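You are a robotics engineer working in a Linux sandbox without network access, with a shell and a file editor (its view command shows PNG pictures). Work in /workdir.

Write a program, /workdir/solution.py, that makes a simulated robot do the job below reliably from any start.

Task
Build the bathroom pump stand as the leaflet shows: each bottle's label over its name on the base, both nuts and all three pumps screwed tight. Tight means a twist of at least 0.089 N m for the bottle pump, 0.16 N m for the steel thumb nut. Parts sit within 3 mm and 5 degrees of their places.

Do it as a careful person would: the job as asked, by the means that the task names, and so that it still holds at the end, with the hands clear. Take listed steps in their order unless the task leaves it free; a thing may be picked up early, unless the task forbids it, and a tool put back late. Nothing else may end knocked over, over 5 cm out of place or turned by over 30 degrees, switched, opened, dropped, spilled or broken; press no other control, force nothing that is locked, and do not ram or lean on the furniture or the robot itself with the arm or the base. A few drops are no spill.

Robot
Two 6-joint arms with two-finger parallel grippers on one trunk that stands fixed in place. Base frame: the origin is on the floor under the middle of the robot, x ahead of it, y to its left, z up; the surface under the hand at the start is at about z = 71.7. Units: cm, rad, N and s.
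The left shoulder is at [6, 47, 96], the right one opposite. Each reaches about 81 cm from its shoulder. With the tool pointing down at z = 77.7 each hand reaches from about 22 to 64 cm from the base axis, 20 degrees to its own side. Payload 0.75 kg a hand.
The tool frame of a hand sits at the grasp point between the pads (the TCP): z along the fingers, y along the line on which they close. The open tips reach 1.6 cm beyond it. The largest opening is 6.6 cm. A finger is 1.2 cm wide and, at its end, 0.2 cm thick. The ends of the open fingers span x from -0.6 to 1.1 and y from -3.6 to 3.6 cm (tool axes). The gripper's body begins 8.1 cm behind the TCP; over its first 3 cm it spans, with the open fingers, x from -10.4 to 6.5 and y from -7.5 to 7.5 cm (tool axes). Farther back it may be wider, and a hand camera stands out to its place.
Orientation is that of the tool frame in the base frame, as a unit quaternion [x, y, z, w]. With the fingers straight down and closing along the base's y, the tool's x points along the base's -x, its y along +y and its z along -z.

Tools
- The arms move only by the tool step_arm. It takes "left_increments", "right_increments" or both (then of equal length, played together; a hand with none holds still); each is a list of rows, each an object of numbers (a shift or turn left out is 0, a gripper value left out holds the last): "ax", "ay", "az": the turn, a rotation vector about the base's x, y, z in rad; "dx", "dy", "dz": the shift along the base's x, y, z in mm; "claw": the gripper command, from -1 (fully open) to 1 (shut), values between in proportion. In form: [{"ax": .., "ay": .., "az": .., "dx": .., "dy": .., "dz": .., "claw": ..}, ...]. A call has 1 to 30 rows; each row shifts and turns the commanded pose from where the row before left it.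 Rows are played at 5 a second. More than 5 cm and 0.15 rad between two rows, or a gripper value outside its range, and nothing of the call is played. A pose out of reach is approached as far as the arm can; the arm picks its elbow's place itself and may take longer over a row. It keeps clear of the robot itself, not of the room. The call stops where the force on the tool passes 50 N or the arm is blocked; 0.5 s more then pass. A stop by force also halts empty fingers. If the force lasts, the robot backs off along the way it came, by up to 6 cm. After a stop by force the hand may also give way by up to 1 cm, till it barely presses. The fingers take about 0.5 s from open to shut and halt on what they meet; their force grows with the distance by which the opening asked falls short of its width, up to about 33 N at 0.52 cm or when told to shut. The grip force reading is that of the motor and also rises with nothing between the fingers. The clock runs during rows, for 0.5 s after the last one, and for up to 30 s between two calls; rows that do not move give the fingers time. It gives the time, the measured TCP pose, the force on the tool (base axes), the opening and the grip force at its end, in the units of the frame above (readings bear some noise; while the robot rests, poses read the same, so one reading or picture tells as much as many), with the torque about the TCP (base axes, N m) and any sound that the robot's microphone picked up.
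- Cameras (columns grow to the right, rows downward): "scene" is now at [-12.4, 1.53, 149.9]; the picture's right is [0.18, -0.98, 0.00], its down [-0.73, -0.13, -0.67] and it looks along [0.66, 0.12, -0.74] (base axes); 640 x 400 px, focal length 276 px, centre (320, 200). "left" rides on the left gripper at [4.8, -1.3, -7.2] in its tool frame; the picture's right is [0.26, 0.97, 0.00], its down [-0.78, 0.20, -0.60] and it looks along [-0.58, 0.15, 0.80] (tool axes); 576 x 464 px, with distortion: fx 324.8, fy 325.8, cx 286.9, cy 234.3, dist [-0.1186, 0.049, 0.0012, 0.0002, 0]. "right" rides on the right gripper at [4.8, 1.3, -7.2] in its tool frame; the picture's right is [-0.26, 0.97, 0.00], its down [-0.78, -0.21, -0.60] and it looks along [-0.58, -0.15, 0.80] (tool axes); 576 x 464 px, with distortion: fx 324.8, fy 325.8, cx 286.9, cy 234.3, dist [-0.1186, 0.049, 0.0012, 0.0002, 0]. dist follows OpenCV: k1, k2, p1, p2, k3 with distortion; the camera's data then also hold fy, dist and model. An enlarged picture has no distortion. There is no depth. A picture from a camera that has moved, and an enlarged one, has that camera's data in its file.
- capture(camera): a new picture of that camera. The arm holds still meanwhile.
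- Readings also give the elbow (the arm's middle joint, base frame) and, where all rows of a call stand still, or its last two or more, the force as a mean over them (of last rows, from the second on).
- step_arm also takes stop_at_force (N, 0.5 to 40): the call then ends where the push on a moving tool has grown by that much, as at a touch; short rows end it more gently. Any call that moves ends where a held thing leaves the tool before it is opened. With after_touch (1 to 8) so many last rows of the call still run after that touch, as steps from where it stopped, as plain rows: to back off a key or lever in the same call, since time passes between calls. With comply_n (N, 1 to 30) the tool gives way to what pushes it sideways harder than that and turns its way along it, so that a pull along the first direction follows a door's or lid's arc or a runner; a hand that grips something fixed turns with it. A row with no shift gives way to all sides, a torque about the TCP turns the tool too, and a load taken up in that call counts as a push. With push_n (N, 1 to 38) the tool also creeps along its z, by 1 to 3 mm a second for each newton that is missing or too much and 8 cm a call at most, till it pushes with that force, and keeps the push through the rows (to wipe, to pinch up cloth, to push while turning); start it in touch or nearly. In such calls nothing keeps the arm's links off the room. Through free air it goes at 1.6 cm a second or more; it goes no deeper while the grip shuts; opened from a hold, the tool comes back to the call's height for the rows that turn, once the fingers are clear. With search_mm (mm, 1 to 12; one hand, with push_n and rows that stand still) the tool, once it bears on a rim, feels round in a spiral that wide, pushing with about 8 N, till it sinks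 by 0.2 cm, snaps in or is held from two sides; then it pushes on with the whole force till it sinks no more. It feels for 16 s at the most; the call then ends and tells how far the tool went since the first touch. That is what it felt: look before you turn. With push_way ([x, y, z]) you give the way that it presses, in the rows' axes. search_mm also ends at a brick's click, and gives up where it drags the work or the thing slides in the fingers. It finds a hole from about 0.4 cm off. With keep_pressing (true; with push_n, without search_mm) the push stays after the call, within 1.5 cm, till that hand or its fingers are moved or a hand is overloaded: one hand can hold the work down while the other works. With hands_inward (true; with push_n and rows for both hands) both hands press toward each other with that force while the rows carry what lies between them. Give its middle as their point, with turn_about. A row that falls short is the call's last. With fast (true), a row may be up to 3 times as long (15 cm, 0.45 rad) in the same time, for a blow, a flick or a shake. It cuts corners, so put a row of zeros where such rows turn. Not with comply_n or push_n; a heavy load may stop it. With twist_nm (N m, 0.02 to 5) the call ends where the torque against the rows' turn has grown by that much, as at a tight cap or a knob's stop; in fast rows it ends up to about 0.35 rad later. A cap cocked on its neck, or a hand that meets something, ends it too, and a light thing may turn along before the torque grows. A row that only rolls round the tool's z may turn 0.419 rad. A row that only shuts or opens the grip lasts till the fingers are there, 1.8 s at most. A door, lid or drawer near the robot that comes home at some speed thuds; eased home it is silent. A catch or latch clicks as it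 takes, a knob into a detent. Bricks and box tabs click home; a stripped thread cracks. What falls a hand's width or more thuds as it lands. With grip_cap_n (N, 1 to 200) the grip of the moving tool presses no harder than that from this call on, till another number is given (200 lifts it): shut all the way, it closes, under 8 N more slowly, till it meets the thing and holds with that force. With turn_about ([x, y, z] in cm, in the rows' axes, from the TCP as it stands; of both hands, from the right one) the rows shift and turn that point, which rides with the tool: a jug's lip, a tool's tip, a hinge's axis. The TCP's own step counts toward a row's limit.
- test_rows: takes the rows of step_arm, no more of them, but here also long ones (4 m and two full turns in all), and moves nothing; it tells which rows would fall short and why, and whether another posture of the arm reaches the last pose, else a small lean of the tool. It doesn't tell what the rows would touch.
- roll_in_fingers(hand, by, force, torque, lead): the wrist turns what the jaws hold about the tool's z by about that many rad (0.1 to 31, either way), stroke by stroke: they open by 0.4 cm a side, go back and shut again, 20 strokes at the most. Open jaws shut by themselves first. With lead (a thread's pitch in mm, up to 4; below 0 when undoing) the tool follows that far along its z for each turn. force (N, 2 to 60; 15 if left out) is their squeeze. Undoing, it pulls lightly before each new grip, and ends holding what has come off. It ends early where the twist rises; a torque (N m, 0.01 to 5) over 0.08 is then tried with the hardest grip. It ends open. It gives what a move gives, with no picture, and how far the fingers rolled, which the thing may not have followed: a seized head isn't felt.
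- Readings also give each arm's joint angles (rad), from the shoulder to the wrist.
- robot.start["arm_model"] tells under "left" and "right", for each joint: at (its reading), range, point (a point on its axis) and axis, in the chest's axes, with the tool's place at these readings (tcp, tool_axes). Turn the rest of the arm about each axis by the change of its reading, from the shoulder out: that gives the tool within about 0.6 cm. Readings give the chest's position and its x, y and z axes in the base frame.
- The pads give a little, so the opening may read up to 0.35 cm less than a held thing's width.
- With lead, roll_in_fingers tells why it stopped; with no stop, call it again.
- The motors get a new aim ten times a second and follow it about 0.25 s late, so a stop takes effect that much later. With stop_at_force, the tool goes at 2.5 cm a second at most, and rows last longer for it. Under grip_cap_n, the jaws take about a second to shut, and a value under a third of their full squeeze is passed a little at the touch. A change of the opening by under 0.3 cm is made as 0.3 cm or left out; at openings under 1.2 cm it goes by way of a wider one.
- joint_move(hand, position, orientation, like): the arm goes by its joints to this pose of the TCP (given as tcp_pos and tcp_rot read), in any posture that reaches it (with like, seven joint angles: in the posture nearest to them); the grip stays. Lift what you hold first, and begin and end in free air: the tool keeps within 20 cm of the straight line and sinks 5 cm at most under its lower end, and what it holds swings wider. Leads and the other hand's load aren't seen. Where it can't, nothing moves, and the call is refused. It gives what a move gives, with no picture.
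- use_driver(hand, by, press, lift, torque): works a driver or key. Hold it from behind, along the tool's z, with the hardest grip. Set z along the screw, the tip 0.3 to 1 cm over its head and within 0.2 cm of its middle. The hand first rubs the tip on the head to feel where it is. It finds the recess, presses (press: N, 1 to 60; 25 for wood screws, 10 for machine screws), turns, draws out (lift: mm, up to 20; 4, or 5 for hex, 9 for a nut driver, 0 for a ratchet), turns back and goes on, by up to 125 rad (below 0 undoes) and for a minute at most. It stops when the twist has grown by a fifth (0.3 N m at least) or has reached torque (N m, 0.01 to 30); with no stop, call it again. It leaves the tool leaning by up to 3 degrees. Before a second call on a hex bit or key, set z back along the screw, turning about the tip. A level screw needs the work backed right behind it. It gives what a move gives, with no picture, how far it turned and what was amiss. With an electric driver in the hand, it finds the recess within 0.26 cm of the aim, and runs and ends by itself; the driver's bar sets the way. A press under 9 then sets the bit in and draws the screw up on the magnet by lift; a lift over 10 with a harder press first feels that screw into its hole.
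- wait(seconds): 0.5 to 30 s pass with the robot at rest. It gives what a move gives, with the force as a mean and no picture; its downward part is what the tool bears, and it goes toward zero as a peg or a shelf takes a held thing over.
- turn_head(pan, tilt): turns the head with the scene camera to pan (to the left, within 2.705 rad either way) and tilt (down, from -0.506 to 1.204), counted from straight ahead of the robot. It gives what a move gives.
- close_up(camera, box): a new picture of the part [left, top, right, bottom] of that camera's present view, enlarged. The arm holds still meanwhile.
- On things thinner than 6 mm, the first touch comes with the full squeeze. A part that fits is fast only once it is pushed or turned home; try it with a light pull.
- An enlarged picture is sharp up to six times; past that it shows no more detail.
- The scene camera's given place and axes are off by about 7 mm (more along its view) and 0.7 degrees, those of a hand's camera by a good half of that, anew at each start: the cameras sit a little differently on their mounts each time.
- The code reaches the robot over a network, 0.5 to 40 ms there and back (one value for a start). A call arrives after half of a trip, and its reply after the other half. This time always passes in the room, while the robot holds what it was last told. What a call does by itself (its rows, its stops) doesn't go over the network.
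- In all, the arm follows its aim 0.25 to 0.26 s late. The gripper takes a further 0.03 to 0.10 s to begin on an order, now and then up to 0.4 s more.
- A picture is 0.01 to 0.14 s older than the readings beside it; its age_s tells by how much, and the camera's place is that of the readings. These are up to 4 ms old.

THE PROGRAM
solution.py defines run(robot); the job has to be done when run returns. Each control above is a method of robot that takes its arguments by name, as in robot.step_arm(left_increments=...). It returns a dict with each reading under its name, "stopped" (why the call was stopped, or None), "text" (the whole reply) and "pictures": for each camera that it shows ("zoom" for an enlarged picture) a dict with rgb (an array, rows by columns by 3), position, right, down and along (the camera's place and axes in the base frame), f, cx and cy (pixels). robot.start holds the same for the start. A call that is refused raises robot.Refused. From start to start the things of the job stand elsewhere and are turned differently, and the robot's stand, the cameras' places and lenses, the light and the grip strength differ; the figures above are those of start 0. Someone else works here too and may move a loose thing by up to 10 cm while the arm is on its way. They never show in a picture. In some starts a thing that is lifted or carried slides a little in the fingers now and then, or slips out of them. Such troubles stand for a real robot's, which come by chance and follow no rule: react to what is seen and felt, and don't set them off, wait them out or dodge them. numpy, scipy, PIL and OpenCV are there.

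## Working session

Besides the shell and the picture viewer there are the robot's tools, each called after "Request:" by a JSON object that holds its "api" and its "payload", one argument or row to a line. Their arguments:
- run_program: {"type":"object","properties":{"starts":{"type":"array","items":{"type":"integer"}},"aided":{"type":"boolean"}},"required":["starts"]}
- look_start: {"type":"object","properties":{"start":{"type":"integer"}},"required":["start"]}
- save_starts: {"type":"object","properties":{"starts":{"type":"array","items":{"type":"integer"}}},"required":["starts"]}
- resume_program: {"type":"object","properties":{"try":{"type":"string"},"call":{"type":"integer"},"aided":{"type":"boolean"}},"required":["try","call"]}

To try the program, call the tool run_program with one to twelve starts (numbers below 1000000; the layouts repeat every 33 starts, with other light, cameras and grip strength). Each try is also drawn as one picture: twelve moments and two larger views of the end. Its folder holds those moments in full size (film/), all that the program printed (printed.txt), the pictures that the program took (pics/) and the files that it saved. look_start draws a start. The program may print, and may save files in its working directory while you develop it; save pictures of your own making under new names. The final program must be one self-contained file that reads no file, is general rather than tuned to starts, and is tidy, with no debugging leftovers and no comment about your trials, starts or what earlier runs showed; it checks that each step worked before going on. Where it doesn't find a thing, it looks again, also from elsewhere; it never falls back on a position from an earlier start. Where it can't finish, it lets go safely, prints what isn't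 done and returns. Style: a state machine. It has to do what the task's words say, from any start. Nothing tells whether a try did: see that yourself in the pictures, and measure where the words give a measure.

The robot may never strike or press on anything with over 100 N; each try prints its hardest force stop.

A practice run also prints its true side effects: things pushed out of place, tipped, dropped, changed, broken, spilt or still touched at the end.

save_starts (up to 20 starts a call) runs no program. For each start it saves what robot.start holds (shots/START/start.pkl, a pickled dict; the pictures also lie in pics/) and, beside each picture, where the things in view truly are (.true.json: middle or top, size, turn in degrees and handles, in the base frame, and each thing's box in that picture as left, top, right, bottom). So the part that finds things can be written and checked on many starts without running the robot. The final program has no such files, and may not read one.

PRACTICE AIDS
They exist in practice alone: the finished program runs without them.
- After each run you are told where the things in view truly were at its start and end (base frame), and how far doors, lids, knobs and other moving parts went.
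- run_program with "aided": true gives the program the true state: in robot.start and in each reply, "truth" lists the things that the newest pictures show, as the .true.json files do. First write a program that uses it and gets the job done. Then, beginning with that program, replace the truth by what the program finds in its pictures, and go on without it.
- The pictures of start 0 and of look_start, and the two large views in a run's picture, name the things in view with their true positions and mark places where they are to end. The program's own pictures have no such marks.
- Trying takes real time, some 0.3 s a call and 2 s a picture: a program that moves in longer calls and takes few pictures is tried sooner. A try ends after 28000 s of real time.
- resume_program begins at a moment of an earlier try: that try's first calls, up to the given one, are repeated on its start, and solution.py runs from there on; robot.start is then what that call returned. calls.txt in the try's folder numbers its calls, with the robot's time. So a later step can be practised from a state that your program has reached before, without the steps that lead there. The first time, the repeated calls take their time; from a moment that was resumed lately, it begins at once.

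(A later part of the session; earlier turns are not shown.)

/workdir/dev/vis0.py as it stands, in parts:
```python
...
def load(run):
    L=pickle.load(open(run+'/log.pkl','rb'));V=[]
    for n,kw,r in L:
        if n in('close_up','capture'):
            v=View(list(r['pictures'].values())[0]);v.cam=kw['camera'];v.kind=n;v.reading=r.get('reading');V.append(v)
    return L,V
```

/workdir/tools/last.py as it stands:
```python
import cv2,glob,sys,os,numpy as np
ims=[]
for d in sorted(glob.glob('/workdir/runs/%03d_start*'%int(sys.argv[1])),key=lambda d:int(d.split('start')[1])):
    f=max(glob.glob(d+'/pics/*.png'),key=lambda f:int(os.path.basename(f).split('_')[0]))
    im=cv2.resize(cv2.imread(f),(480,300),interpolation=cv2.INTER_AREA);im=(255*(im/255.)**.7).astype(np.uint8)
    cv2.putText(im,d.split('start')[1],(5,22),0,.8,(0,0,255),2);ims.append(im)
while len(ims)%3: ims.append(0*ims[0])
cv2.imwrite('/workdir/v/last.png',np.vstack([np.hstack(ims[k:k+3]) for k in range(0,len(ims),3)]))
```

Request:
{"api": "run_program", "payload": {
  "starts": [774,906,939,918,919,920,921,922,923,924,925,926],
  "aided": false
}}

```text
start 774: the program ran to its end; ended at 1279 s after 1171 calls; force stops 0; side effects: none; picture: runs/083_start774/film.png
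truly, at the start (base frame, cm): pump stand base middle [25.4, 18.8, 78.1], turned 128.0 degrees; square shampoo bottle middle [34.6, 64.2, 77.9], turned -173.0 degrees; square conditioner bottle middle [43.9, 51.0, 77.9], turned 31.0 degrees; square body wash bottle middle [43.8, 36.0, 75.6], turned -87.0 degrees; collar plate middle [42.8, 30.2, 73.0], turned -71.0 degrees; bottle pump middle [45.0, -13.3, 73.5], turned 169.0 degrees; bottle pump middle [41.8, -27.1, 72.6], turned 112.0 degrees; bottle pump middle [55.3, -24.9, 72.6], turned -45.0 degrees; steel thumb nut middle [46.8, 11.3, 71.9], turned 114.0 degrees; steel thumb nut middle [58.7, 12.5, 71.9], turned -106.0 degrees; wooden plate rest middle [42.7, 30.0, 72.0], turned -70.0 degrees; wooden pump holder middle [49.0, -12.1, 76.6], turned -78.0 degrees; pump stand leaflet middle [62.2, 33.1, 84.4], turned -59.0 degrees
truly, at the end (base frame, cm): pump stand base middle [29.6, 13.3, 78.1], turned 129.0 degrees; square shampoo bottle middle [33.4, 8.5, 78.7], turned 128.0 degrees; square conditioner bottle middle [29.6, 13.3, 78.7], turned 127.0 degrees; square body wash bottle middle [25.7, 18.1, 78.7], turned 127.0 degrees; collar plate middle [29.6, 13.2, 83.5], turned -52.0 degrees; bottle pump middle [26.2, 18.6, 81.4], turned 128.0 degrees; bottle pump middle [30.1, 13.7, 81.4], turned 129.0 degrees; bottle pump middle [34.0, 8.9, 81.4], turned 129.0 degrees; steel thumb nut middle [36.8, 4.3, 84.4], turned -121.0 degrees; steel thumb nut middle [22.4, 22.3, 84.4], turned 13.0 degrees
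The pump stand is built.

start 906: the program ran to its end; ended at 1574 s after 1414 calls; force stops 0; side effects: none; picture: runs/083_start906/film.png
truly, at the start (base frame, cm): pump stand base middle [25.4, 18.8, 78.1], turned 128.0 degrees; square shampoo bottle middle [34.6, 64.2, 77.9], turned -173.0 degrees; square conditioner bottle middle [37.1, 48.6, 73.5], turned -69.0 degrees; square body wash bottle middle [41.2, 38.6, 75.3], turned 27.0 degrees; collar plate middle [41.5, 29.8, 73.0], turned -64.0 degrees; bottle pump middle [45.0, -13.3, 73.5], turned 169.0 degrees; bottle pump middle [41.9, -27.3, 72.6], turned 127.0 degrees; bottle pump middle [55.3, -24.9, 72.6], turned -45.0 degrees; steel thumb nut middle [46.8, 11.3, 71.9], turned 114.0 degrees; steel thumb nut middle [58.7, 12.5, 71.9], turned -106.0 degrees; wooden plate rest middle [40.6, 29.7, 72.0], turned -58.0 degrees; pump stand leaflet middle [62.2, 33.1, 84.4], turned -59.0 degrees; wooden pump holder middle [49.0, -12.1, 76.6], turned -78.0 degrees
truly, at the end (base frame, cm): pump stand base middle [29.6, 13.6, 78.1], turned 128.0 degrees; square shampoo bottle middle [33.4, 8.6, 78.7], turned 126.0 degrees; square conditioner bottle middle [29.6, 13.6, 78.7], turned 126.0 degrees; square body wash bottle middle [25.8, 18.5, 78.7], turned 126.0 degrees; collar plate middle [29.5, 13.6, 83.5], turned -52.0 degrees; bottle pump middle [26.4, 18.9, 81.4], turned 129.0 degrees; bottle pump middle [30.2, 14.0, 81.4], turned 128.0 degrees; bottle pump middle [34.0, 9.1, 81.4], turned 129.0 degrees; steel thumb nut middle [36.7, 4.5, 84.4], turned -126.0 degrees; steel thumb nut middle [22.6, 22.6, 84.4], turned 13.0 degrees
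examine: the bottle isn't where it was thought
examine: the bottle isn't where it was thought
examine: the bottle isn't where it was thought
carry: stopped in row 5 (left hand): the held thing left the tool; the commanded pose is now the measured one
grasp: the conditioner bottle isn't where it was
seat: the pump doesn't go in
The pump stand is built.

start 939: the program ran to its end; ended at 1271 s after 1192 calls; force stops 0; side effects: none; picture: runs/083_start939/film.png
truly, at the start (base frame, cm): pump stand base middle [25.4, 18.8, 78.1], turned 128.0 degrees; square shampoo bottle middle [34.6, 64.2, 77.9], turned -173.0 degrees; square conditioner bottle middle [36.4, 50.5, 73.5], turned -38.0 degrees; square body wash bottle middle [43.9, 33.6, 75.1], turned -44.0 degrees; collar plate middle [41.4, 29.2, 73.0], turned -62.0 degrees; bottle pump middle [45.0, -13.3, 73.5], turned 169.0 degrees; bottle pump middle [41.9, -27.4, 72.6], turned 174.0 degrees; bottle pump middle [55.7, -25.4, 72.4], turned -46.0 degrees; steel thumb nut middle [46.8, 11.3, 71.9], turned 114.0 degrees; wooden plate rest middle [40.6, 29.8, 72.0], turned -58.0 degrees; pump stand leaflet middle [62.3, 33.1, 84.4], turned -59.0 degrees; wooden pump holder middle [49.0, -12.1, 76.6], turned -78.0 degrees
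truly, at the end (base frame, cm): pump stand base middle [28.1, 14.7, 78.1], turned 123.0 degrees; square shampoo bottle middle [31.5, 9.5, 78.7], turned 121.0 degrees; square conditioner bottle middle [28.1, 14.7, 78.7], turned 121.0 degrees; square body wash bottle middle [24.8, 20.0, 78.7], turned 121.0 degrees; collar plate middle [28.2, 14.7, 83.5], turned -58.0 degrees; bottle pump middle [25.4, 20.3, 81.4], turned 122.0 degrees; bottle pump middle [28.7, 15.1, 81.4], turned 122.0 degrees; bottle pump middle [32.1, 9.9, 81.4], turned 123.0 degrees; steel thumb nut middle [34.3, 5.0, 84.4], turned -133.0 degrees; steel thumb nut middle [22.0, 24.4, 84.4], turned 10.0 degrees
grasp: the nut isn't where it was
The pump stand is built.

start 918: the program ran to its end; ended at 1454 s after 1351 calls; force stops 0; side effects: none; picture: runs/083_start918/film.png
truly, at the start (base frame, cm): pump stand base middle [44.9, 6.7, 79.2], turned 126.0 degrees; square shampoo bottle middle [59.1, 30.8, 79.0], turned -23.0 degrees; square conditioner bottle middle [48.5, 45.0, 79.0], turned -94.0 degrees; square body wash bottle middle [31.4, 31.8, 79.0], turned 24.0 degrees; collar plate middle [61.2, 8.4, 74.1], turned -95.0 degrees; bottle pump middle [42.0, -24.2, 73.7], turned -50.0 degrees; bottle pump middle [62.7, -40.0, 74.6], turned -148.0 degrees; bottle pump middle [34.7, -35.4, 73.9], turned -156.0 degrees; steel thumb nut middle [54.1, -9.0, 73.0], turned -27.0 degrees; steel thumb nut middle [39.8, -41.2, 73.0], turned -118.0 degrees; wooden plate rest middle [61.2, 8.4, 73.1], turned -95.0 degrees; wooden pump holder middle [56.1, -29.8, 77.7], turned -73.0 degrees
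truly, at the end (base frame, cm): pump stand base middle [36.4, 0.8, 79.2], turned 84.0 degrees; square shampoo bottle middle [35.8, -5.3, 79.8], turned 83.0 degrees; square conditioner bottle middle [36.4, 0.8, 79.8], turned 83.0 degrees; square body wash bottle middle [37.1, 7.0, 79.8], turned 83.0 degrees; collar plate middle [36.5, 0.8, 84.6], turned -96.0 degrees; bottle pump middle [37.8, 6.9, 82.5], turned 86.0 degrees; bottle pump middle [37.1, 0.8, 82.5], turned 84.0 degrees; bottle pump middle [36.5, -5.4, 82.5], turned 82.0 degrees; steel thumb nut middle [35.3, -10.6, 85.5], turned -102.0 degrees; steel thumb nut middle [37.6, 12.3, 85.5], turned -43.0 degrees
turn: the pump has left its thread
The pump stand is built.

start 919: the program ran to its end; ended at 1401 s after 1252 calls; force stops 0; side effects: none; picture: runs/083_start919/film.png
truly, at the start (base frame, cm): pump stand base middle [35.0, 12.5, 78.8], turned 82.0 degrees; square shampoo bottle middle [66.2, 32.9, 78.6], turned -9.0 degrees; square conditioner bottle middle [48.5, 34.0, 78.6], turned -180.0 degrees; square body wash bottle middle [31.1, 49.3, 78.6], turned -154.0 degrees; collar plate middle [48.7, 13.6, 73.7], turned -82.0 degrees; bottle pump middle [58.0, -34.5, 74.2], turned -149.0 degrees; bottle pump middle [44.5, -15.1, 73.4], turned -65.0 degrees; bottle pump middle [35.7, -29.0, 74.1], turned -135.0 degrees; steel thumb nut middle [34.8, -28.1, 72.6], turned -4.0 degrees; steel thumb nut middle [37.1, -43.1, 72.6], turned 134.0 degrees; wooden plate rest middle [48.7, 13.6, 72.7], turned -82.0 degrees; wooden pump holder middle [53.0, -27.5, 77.3], turned -79.0 degrees; pump stand leaflet middle [70.4, 5.0, 85.1], turned -90.0 degrees
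truly, at the end (base frame, cm): pump stand base middle [34.6, 12.5, 78.8], turned 81.0 degrees; square shampoo bottle middle [33.7, 6.4, 79.4], turned 79.0 degrees; square conditioner bottle middle [34.6, 12.5, 79.4], turned 80.0 degrees; square body wash bottle middle [35.6, 18.6, 79.4], turned 80.0 degrees; collar plate middle [34.7, 12.4, 84.2], turned -99.0 degrees; bottle pump middle [34.3, 6.3, 82.1], turned 81.0 degrees; bottle pump middle [35.3, 12.4, 82.1], turned 82.0 degrees; bottle pump middle [36.3, 18.5, 82.1], turned 80.0 degrees; steel thumb nut middle [36.5, 23.8, 85.1], turned 64.0 degrees; steel thumb nut middle [32.8, 1.1, 85.1], turned -152.0 degrees
seat: the pump doesn't go in
The pump stand is built.

start 920: the program ran to its end; ended at 1195 s after 1179 calls; force stops 0; side effects: none; picture: runs/083_start920/film.png
truly, at the start (base frame, cm): pump stand base middle [33.2, -4.6, 78.9], turned 82.0 degrees; square shampoo bottle middle [43.5, 25.9, 78.7], turned -146.0 degrees; square conditioner bottle middle [29.1, 26.5, 78.7], turned -26.0 degrees; square body wash bottle middle [58.6, 22.5, 78.7], turned 103.0 degrees; collar plate middle [47.3, 1.8, 73.8], turned -82.0 degrees; bottle pump middle [51.1, -48.4, 73.5], turned 107.0 degrees; bottle pump middle [55.8, -20.0, 73.2], turned -109.0 degrees; bottle pump middle [26.2, -32.6, 73.5], turned 98.0 degrees; steel thumb nut middle [30.1, -38.0, 72.7], turned 66.0 degrees; steel thumb nut middle [70.8, -32.4, 72.7], turned 174.0 degrees; wooden pump holder middle [54.7, -32.2, 77.4], turned -87.0 degrees; wooden plate rest middle [47.3, 1.8, 72.8], turned -82.0 degrees
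truly, at the end (base frame, cm): pump stand base middle [33.0, -4.7, 78.9], turned 82.0 degrees; square shampoo bottle middle [32.1, -10.8, 79.5], turned 80.0 degrees; square conditioner bottle middle [33.0, -4.7, 79.5], turned 81.0 degrees; square body wash bottle middle [33.9, 1.5, 79.5], turned 81.0 degrees; collar plate middle [33.0, -4.7, 84.3], turned -98.0 degrees; bottle pump middle [32.8, -10.9, 82.2], turned 83.0 degrees; bottle pump middle [33.7, -4.8, 82.2], turned 83.0 degrees; bottle pump middle [34.6, 1.3, 82.2], turned 81.0 degrees; steel thumb nut middle [31.4, -16.1, 85.2], turned 141.0 degrees; steel thumb nut middle [34.6, 6.7, 85.2], turned -108.0 degrees
turn: the pump has left its thread
The pump stand is built.

start 921: the program ran to its end; ended at 1087 s after 1045 calls; force stops 0; side effects: none; picture: runs/083_start921/film.png
truly, at the start (base frame, cm): pump stand base middle [38.7, -5.1, 79.2], turned -83.0 degrees; square shampoo bottle middle [45.9, 20.4, 79.0], turned -69.0 degrees; square conditioner bottle middle [46.1, 32.9, 79.0], turned -103.0 degrees; square body wash bottle middle [30.9, 11.9, 79.0], turned 28.0 degrees; collar plate middle [49.3, -0.3, 74.1], turned -100.0 degrees; bottle pump middle [33.2, -30.8, 73.5], turned 155.0 degrees; bottle pump middle [53.8, -30.1, 73.8], turned 91.0 degrees; bottle pump middle [39.9, -46.0, 73.5], turned 8.0 degrees; steel thumb nut middle [29.6, -5.6, 73.0], turned -154.0 degrees; wooden plate rest middle [49.3, -0.3, 73.1], turned -100.0 degrees; wooden pump holder middle [49.2, -37.4, 77.7], turned -91.0 degrees; pump stand leaflet middle [71.6, 6.2, 85.5], turned -85.0 degrees
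truly, at the end (base frame, cm): pump stand base middle [38.5, -5.1, 79.2], turned -84.0 degrees; square shampoo bottle middle [37.8, 1.1, 79.8], turned -85.0 degrees; square conditioner bottle middle [38.5, -5.1, 79.8], turned -85.0 degrees; square body wash bottle middle [39.2, -11.2, 79.8], turned -85.0 degrees; collar plate middle [38.6, -5.1, 84.6], turned -83.0 degrees; bottle pump middle [37.2, 1.0, 82.5], turned -83.0 degrees; bottle pump middle [37.9, -5.1, 82.5], turned -84.0 degrees; bottle pump middle [38.6, -11.3, 82.5], turned -85.0 degrees; steel thumb nut middle [39.8, -16.5, 85.5], turned 115.0 degrees; steel thumb nut middle [37.2, 6.4, 85.5], turned -8.0 degrees
grasp: the pump isn't where it was
The pump stand is built.

start 922: the program ran to its end; ended at 3362 s after 2663 calls; force stops 1, the hardest at 58 N; side effects: none; picture: runs/083_start922/film.png
truly, at the start (base frame, cm): pump stand base middle [43.4, -8.5, 79.5], turned -89.0 degrees; square shampoo bottle middle [49.0, 19.0, 79.3], turned 153.0 degrees; square conditioner bottle middle [47.0, 11.1, 79.3], turned 171.0 degrees; square body wash bottle middle [31.0, 8.1, 79.3], turned -172.0 degrees; collar plate middle [54.4, -10.2, 74.4], turned -91.0 degrees; bottle pump middle [36.0, -41.1, 74.0], turned -52.0 degrees; bottle pump middle [56.4, -33.2, 74.2], turned -6.0 degrees; bottle pump middle [40.8, -27.2, 73.8], turned -113.0 degrees; steel thumb nut middle [38.9, -28.1, 73.3], turned -31.0 degrees; steel thumb nut middle [55.1, -27.3, 73.3], turned 143.0 degrees; wooden pump holder middle [50.2, -42.4, 78.0], turned -94.0 degrees; wooden plate rest middle [54.4, -10.2, 73.4], turned -91.0 degrees
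truly, at the end (base frame, cm): pump stand base middle [46.8, -4.0, 79.5], turned -103.0 degrees; square shampoo bottle middle [48.4, 2.0, 80.1], turned -103.0 degrees; square conditioner bottle middle [47.2, -4.0, 80.2], turned -103.0 degrees; square body wash bottle middle [45.9, -10.1, 80.2], turned -103.0 degrees; collar plate middle [47.7, -4.1, 85.8], turned 80.0 degrees; bottle pump middle [36.0, -41.1, 74.0], turned -52.0 degrees; bottle pump middle [64.8, -36.3, 74.7], turned -25.0 degrees; bottle pump middle [40.8, -27.2, 73.8], turned -113.0 degrees; steel thumb nut middle [49.5, 7.2, 85.9], turned -83.0 degrees; steel thumb nut middle [56.2, -28.4, 73.3], turned 93.0 degrees
turn: the fingers didn't close on the nut
turn: the nut has left its thread
examine: the nut isn't where it was thought
grasp: the pump isn't where it was
seat: the nut doesn't go in
seat: the nut doesn't go in
carry: there is no place for the nut
seat: the nut doesn't go in
seat: the nut doesn't go in
carry: there is no place for the nut
seat: the nut doesn't go in
seat: the nut doesn't go in
carry: there is no place for the nut
seat: the nut doesn't go in
seat: the nut doesn't go in
carry: there is no place for the nut
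seat: stopped in row 3 (right hand): the force on the tool passed its limit at 58 N (the readings are from after the stop); the commanded pose is now the measured one
carry: there is no place for the nut
carry: there is no place for the nut
seat: the nut doesn't go in
seat: the hand is held back
carry: there is no place for the nut
seat: the nut doesn't go in
seat: the hand is held back
carry: there is no place for the nut
seat: the nut doesn't go in
seat: the nut doesn't go in
carry: there is no place for the nut
examine: the nut isn't where it was thought
examine: the nut isn't where it was thought
examine: the nut isn't where it was thought
Not done: the nut isn't in place; the pump isn't in place; the pump isn't in place; the pump isn't in place

start 923: the program ran to its end; ended at 1180 s after 1140 calls; force stops 0; side effects: none; picture: runs/083_start923/film.png
truly, at the start (base frame, cm): pump stand base middle [40.2, 7.1, 78.5], turned -96.0 degrees; square shampoo bottle middle [53.5, 29.1, 78.3], turned 180.0 degrees; square conditioner bottle middle [34.5, 25.5, 78.3], turned 94.0 degrees; square body wash bottle middle [48.9, 43.4, 78.3], turned 152.0 degrees; collar plate middle [53.8, 5.0, 73.4], turned -86.0 degrees; bottle pump middle [41.6, -40.6, 72.8], turned 162.0 degrees; bottle pump middle [28.9, -32.4, 73.0], turned -177.0 degrees; bottle pump middle [27.4, -22.3, 73.0], turned 138.0 degrees; steel thumb nut middle [36.1, -24.6, 72.3], turned 7.0 degrees; steel thumb nut middle [65.8, -28.0, 72.3], turned -168.0 degrees; wooden pump holder middle [47.1, -25.2, 77.0], turned -74.0 degrees; wooden plate rest middle [53.8, 5.0, 72.4], turned -86.0 degrees; pump stand leaflet middle [74.9, 5.8, 84.8], turned -73.0 degrees
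truly, at the end (base frame, cm): pump stand base middle [39.9, 6.9, 78.5], turned -99.0 degrees; square shampoo bottle middle [40.9, 13.0, 79.1], turned -100.0 degrees; square conditioner bottle middle [39.9, 6.9, 79.1], turned -100.0 degrees; square body wash bottle middle [39.0, 0.8, 79.1], turned -100.0 degrees; collar plate middle [39.9, 6.9, 83.9], turned -99.0 degrees; bottle pump middle [40.2, 13.1, 81.8], turned -99.0 degrees; bottle pump middle [38.3, 0.9, 81.8], turned -100.0 degrees; bottle pump middle [39.3, 7.0, 81.8], turned -98.0 degrees; steel thumb nut middle [38.1, -4.4, 84.8], turned -102.0 degrees; steel thumb nut middle [41.8, 18.3, 84.8], turned 150.0 degrees
The pump stand is built.

start 924: the program ran to its end; ended at 1343 s after 1202 calls; force stops 0; side effects: none; picture: runs/083_start924/film.png
truly, at the start (base frame, cm): pump stand base middle [29.8, 7.2, 78.6], turned -84.0 degrees; square shampoo bottle middle [28.3, 34.5, 78.4], turned -80.0 degrees; square conditioner bottle middle [38.4, 39.9, 78.4], turned 166.0 degrees; square body wash bottle middle [48.0, 53.6, 78.4], turned 44.0 degrees; collar plate middle [45.9, 11.8, 73.5], turned -69.0 degrees; bottle pump middle [57.9, -25.5, 74.0], turned -126.0 degrees; bottle pump middle [56.2, -11.7, 73.1], turned -173.0 degrees; bottle pump middle [34.5, -13.3, 72.9], turned 141.0 degrees; steel thumb nut middle [47.4, -40.6, 72.4], turned 93.0 degrees; steel thumb nut middle [30.1, -32.4, 72.4], turned -94.0 degrees; wooden plate rest middle [45.9, 11.8, 72.5], turned -69.0 degrees; wooden pump holder middle [50.1, -17.8, 77.1], turned -82.0 degrees; pump stand leaflet middle [68.9, 18.4, 84.9], turned -85.0 degrees
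truly, at the end (base frame, cm): pump stand base middle [29.6, 7.5, 78.6], turned -84.0 degrees; square shampoo bottle middle [29.0, 13.6, 79.2], turned -86.0 degrees; square conditioner bottle middle [29.6, 7.5, 79.2], turned -85.0 degrees; square body wash bottle middle [30.3, 1.3, 79.2], turned -85.0 degrees; collar plate middle [29.7, 7.5, 84.0], turned -84.0 degrees; bottle pump middle [29.0, 7.4, 81.9], turned -83.0 degrees; bottle pump middle [29.6, 1.2, 81.9], turned -84.0 degrees; bottle pump middle [28.3, 13.5, 81.9], turned -82.0 degrees; steel thumb nut middle [28.5, 18.9, 84.9], turned 1.0 degrees; steel thumb nut middle [30.8, -4.0, 84.9], turned 172.0 degrees
grip: the fingers don't get to their place
The pump stand is built.

start 925: the program ran to its end; ended at 1306 s after 1263 calls; force stops 0; side effects: none; picture: runs/083_start925/film.png
truly, at the start (base frame, cm): pump stand base middle [27.5, 16.5, 77.9], turned 90.0 degrees; square shampoo bottle middle [50.3, 46.6, 77.7], turned 113.0 degrees; square conditioner bottle middle [38.0, 14.7, 77.7], turned 85.0 degrees; square body wash bottle middle [33.4, 35.5, 77.7], turned -136.0 degrees; collar plate middle [47.2, 3.0, 72.9], turned -85.0 degrees; bottle pump middle [29.1, -19.3, 72.9], turned 92.0 degrees; bottle pump middle [32.9, -0.8, 72.3], turned 36.0 degrees; bottle pump middle [24.5, -7.1, 72.3], turned -175.0 degrees; steel thumb nut middle [53.3, -12.8, 71.7], turned 59.0 degrees; steel thumb nut middle [29.6, -20.6, 71.7], turned -4.0 degrees; pump stand leaflet middle [66.5, 13.4, 84.3], turned -88.0 degrees; wooden plate rest middle [47.2, 3.0, 71.8], turned -85.0 degrees; wooden pump holder middle [51.7, -28.1, 76.4], turned -89.0 degrees
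truly, at the end (base frame, cm): pump stand base middle [25.1, 16.3, 77.9], turned 86.0 degrees; square shampoo bottle middle [24.7, 10.1, 78.5], turned 85.0 degrees; square conditioner bottle middle [25.1, 16.3, 78.5], turned 85.0 degrees; square body wash bottle middle [25.5, 22.5, 78.5], turned 85.0 degrees; collar plate middle [25.0, 16.3, 83.3], turned 86.0 degrees; bottle pump middle [26.1, 22.5, 81.2], turned 86.0 degrees; bottle pump middle [25.8, 16.3, 81.2], turned 87.0 degrees; bottle pump middle [25.4, 10.1, 81.2], turned 87.0 degrees; steel thumb nut middle [25.8, 27.8, 84.3], turned -131.0 degrees; steel thumb nut middle [24.3, 4.9, 84.3], turned 61.0 degrees
turn: the fingers didn't close on the nut
examine: the nut isn't where it was thought
The pump stand is built.

start 926: the program ran to its end; ended at 1114 s after 1077 calls; force stops 0; side effects: none; picture: runs/083_start926/film.png
truly, at the start (base frame, cm): pump stand base middle [35.0, 0.1, 78.6], turned -76.0 degrees; square shampoo bottle middle [56.6, 28.4, 78.4], turned -92.0 degrees; square conditioner bottle middle [34.4, 19.8, 78.4], turned -53.0 degrees; square body wash bottle middle [44.9, 18.7, 78.4], turned -22.0 degrees; collar plate middle [54.6, -2.8, 73.6], turned -81.0 degrees; bottle pump middle [38.9, -17.7, 73.2], turned -19.0 degrees; bottle pump middle [31.1, -41.9, 73.2], turned 30.0 degrees; bottle pump middle [49.1, -52.3, 73.2], turned -50.0 degrees; steel thumb nut middle [51.5, -19.5, 72.4], turned 55.0 degrees; steel thumb nut middle [29.0, -55.4, 72.4], turned -160.0 degrees; wooden pump holder middle [43.7, -42.5, 82.9], turned 75.0 degrees; wooden plate rest middle [54.6, -2.8, 72.5], turned -81.0 degrees; pump stand leaflet middle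 [73.2, -15.1, 85.0], turned -109.0 degrees
truly, at the end (base frame, cm): pump stand base middle [35.3, 0.0, 78.6], turned -76.0 degrees; square shampoo bottle middle [33.7, 6.0, 79.2], turned -77.0 degrees; square conditioner bottle middle [35.3, 0.0, 79.2], turned -77.0 degrees; square body wash bottle middle [36.8, -6.0, 79.2], turned -77.0 degrees; collar plate middle [35.3, -0.1, 84.0], turned -76.0 degrees; bottle pump middle [33.1, 5.8, 81.9], turned -75.0 degrees; bottle pump middle [34.6, -0.2, 81.9], turned -76.0 degrees; bottle pump middle [36.2, -6.2, 81.9], turned -78.0 degrees; steel thumb nut middle [38.1, -11.2, 85.0], turned -25.0 degrees; steel thumb nut middle [32.4, 11.1, 85.0], turned 111.0 degrees; wooden pump holder middle [43.7, -42.5, 82.9], turned 75.0 degrees
grasp: the pump isn't where it was
The pump stand is built.
```

```bash
cd /workdir; python3 tools/last.py 083; head -5 runs/083_start922/calls.txt; ls runs/083_start922/pics | wc -l; ls runs/083_start922/film
```

```text
1 3.6 s step_arm
2 6.1 s step_arm
3 7.2 s turn_head
4 7.2 s capture
5 7.3 s close_up
1962
00_0s.png
01_68s.png
02_170s.png
03_333s.png
04_635s.png
05_888s.png
06_1094s.png
07_1507s.png
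08_2065s.png
09_2541s.png
10_2971s.png
11_3362s.png
```

View /workdir/v/last.png

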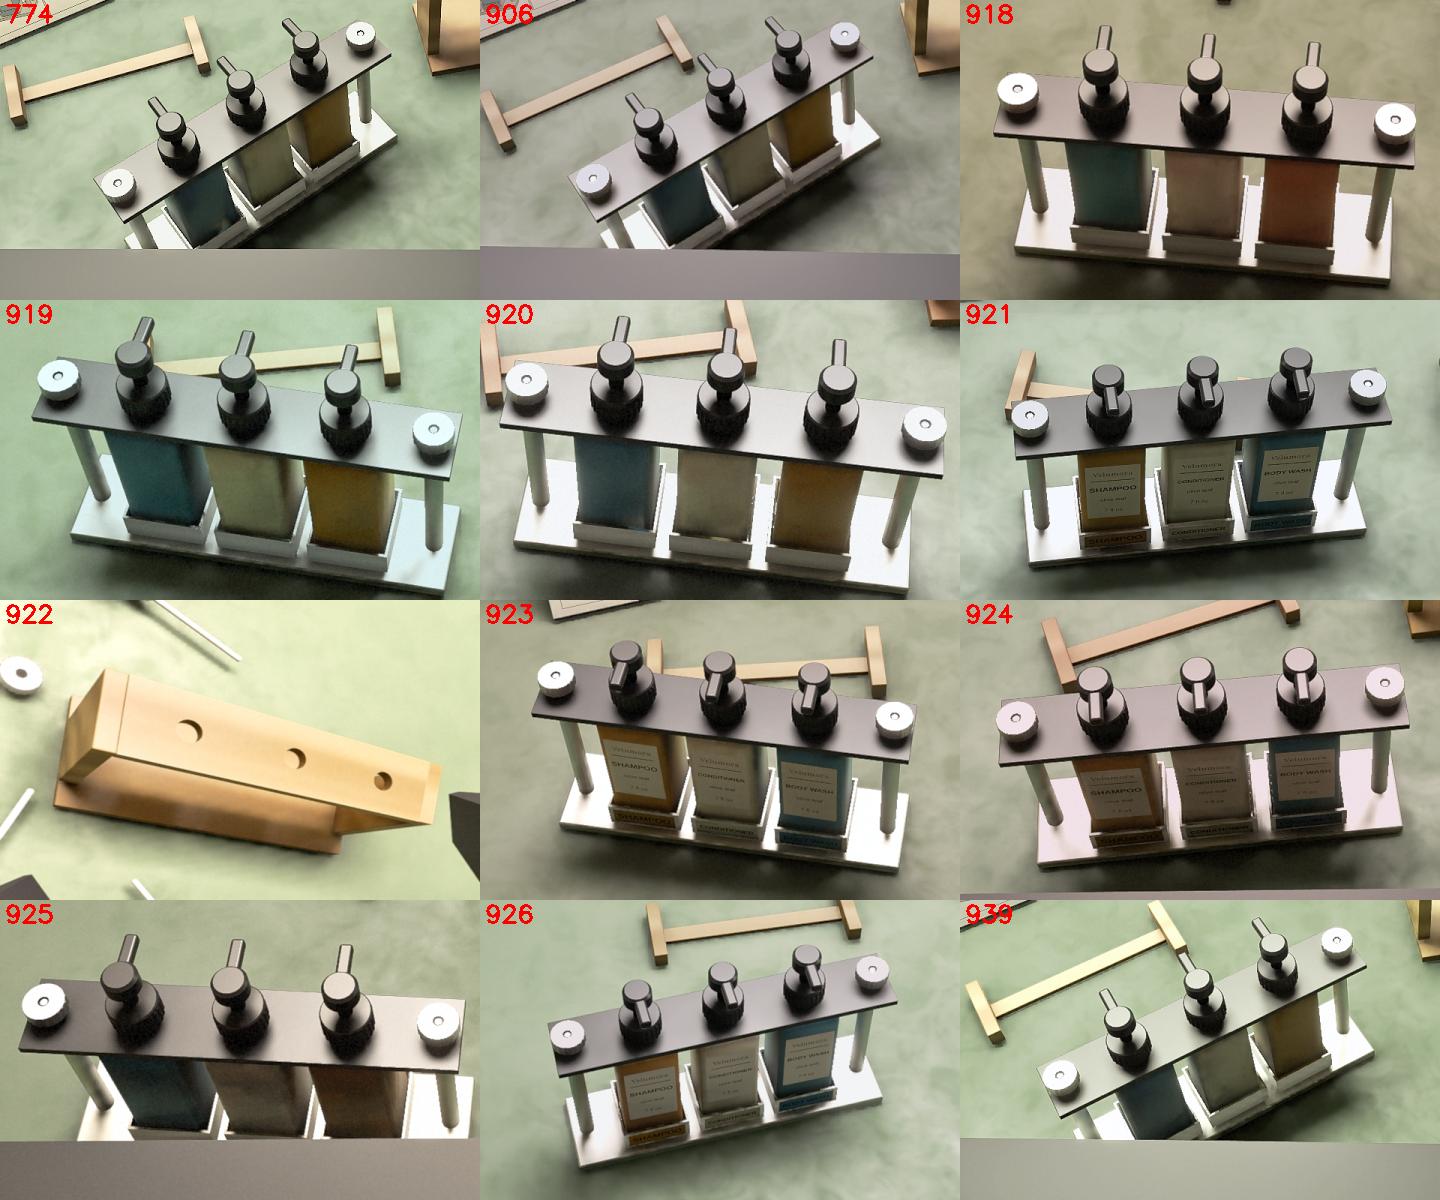

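View /workdir/runs/083_start922/film.png

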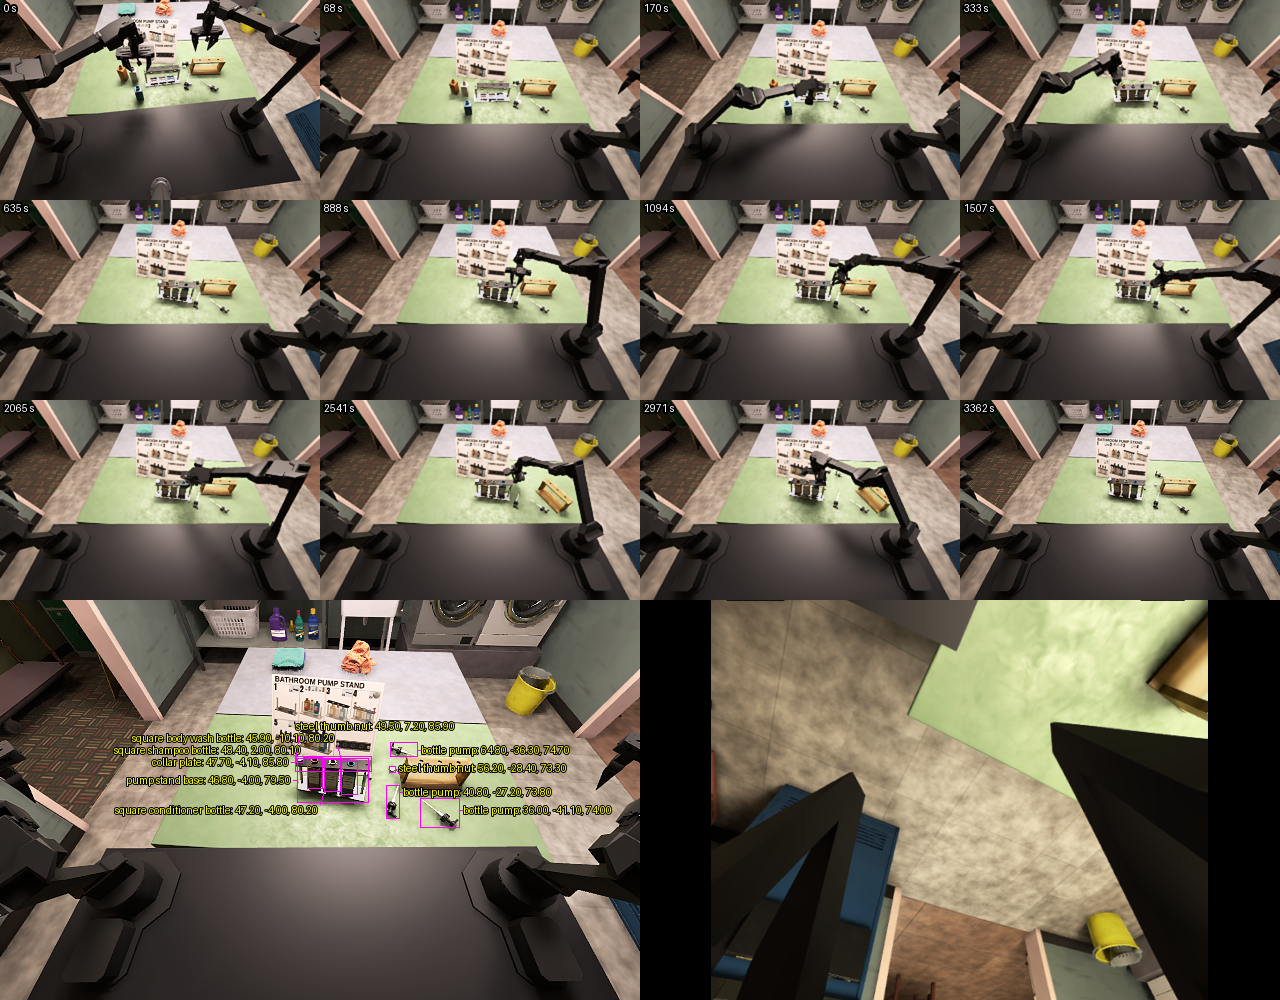

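```bash
cd /workdir && cmp solution.py runs/083_start922/solution.py && echo same-as-tested; cat > /tmp/c.py <<'E'
import glob,json,cv2,numpy as np,os
d='/workdir/runs/083_start922/pics'
fs=sorted(glob.glob(d+'/*_zoom.json'),key=lambda f:int(os.path.basename(f).split('_')[0]))
print(json.load(open(fs[0])))
sel=[]
for f in fs:
    j=json.load(open(f));j=j.get('camera',j) if isinstance(j.get('camera',j),dict) else j
    if j['position'][2]>135 and j['f']>1000: sel.append(f)
print(len(sel),[os.path.basename(f).split('_')[0] for f in sel][:90])
pick=sel[14:62:2]
ims=[]
for f in pick:
    im=cv2.resize(cv2.imread(f[:-5]+'.png'),(320,200));cv2.putText(im,os.path.basename(f).split('_')[0],(2,16),0,.6,(0,0,255),2);ims.append(im)
while len(ims)%4: ims.append(ims[0]*0)
cv2.imwrite('/workdir/v/a.png',np.vstack([np.hstack(ims[i:i+4]) for i in range(0,len(ims),4)]))
E
python3 /tmp/c.py
```

```text
same-as-tested
{'position': [-12.96, -0.0, 148.96], 'right': [-0.0008, -1.0, 0.0], 'down': [-0.8142, 0.0006, -0.5805], 'along': [0.5805, -0.0004, -0.8142], 'f': 899.6, 'cx': 904.6, 'cy': 346.9, 'age_s': 0.042}
238 ['012', '056', '130', '134', '146', '169', '173', '186', '209', '213', '226', '251', '255', '264', '276', '300', '304', '311', '317', '347', '363', '376', '387', '397', '409', '420', '423', '426', '441', '453', '455', '458', '477', '487', '489', '498', '511', '517', '531', '541', '552', '561', '573', '582', '584', '587', '600', '611', '652', '656', '666', '675', '687', '697', '707', '719', '729', '737', '749', '759', '769', '790', '794', '804', '814', '825', '835', '845', '856', '867', '877', '888', '899', '909', '948', '952', '962', '969', '978', '987', '993', '1001', '1008', '1014', '1022', '1028', '1035', '1054', '1058', '1065']
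```

View /workdir/v/a.png

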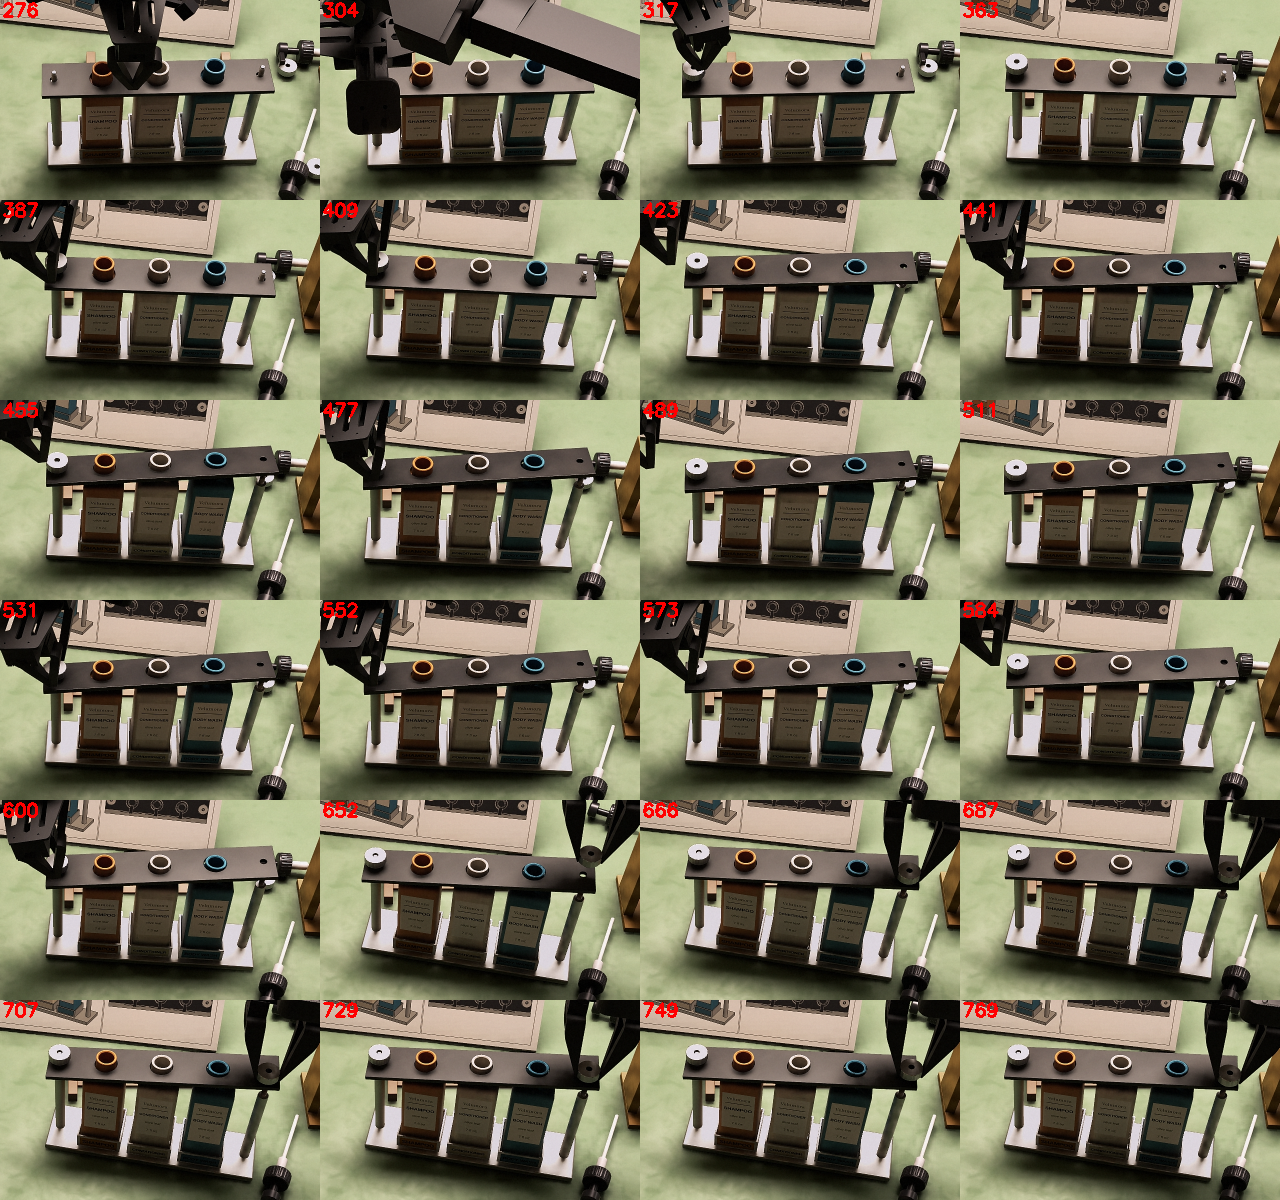

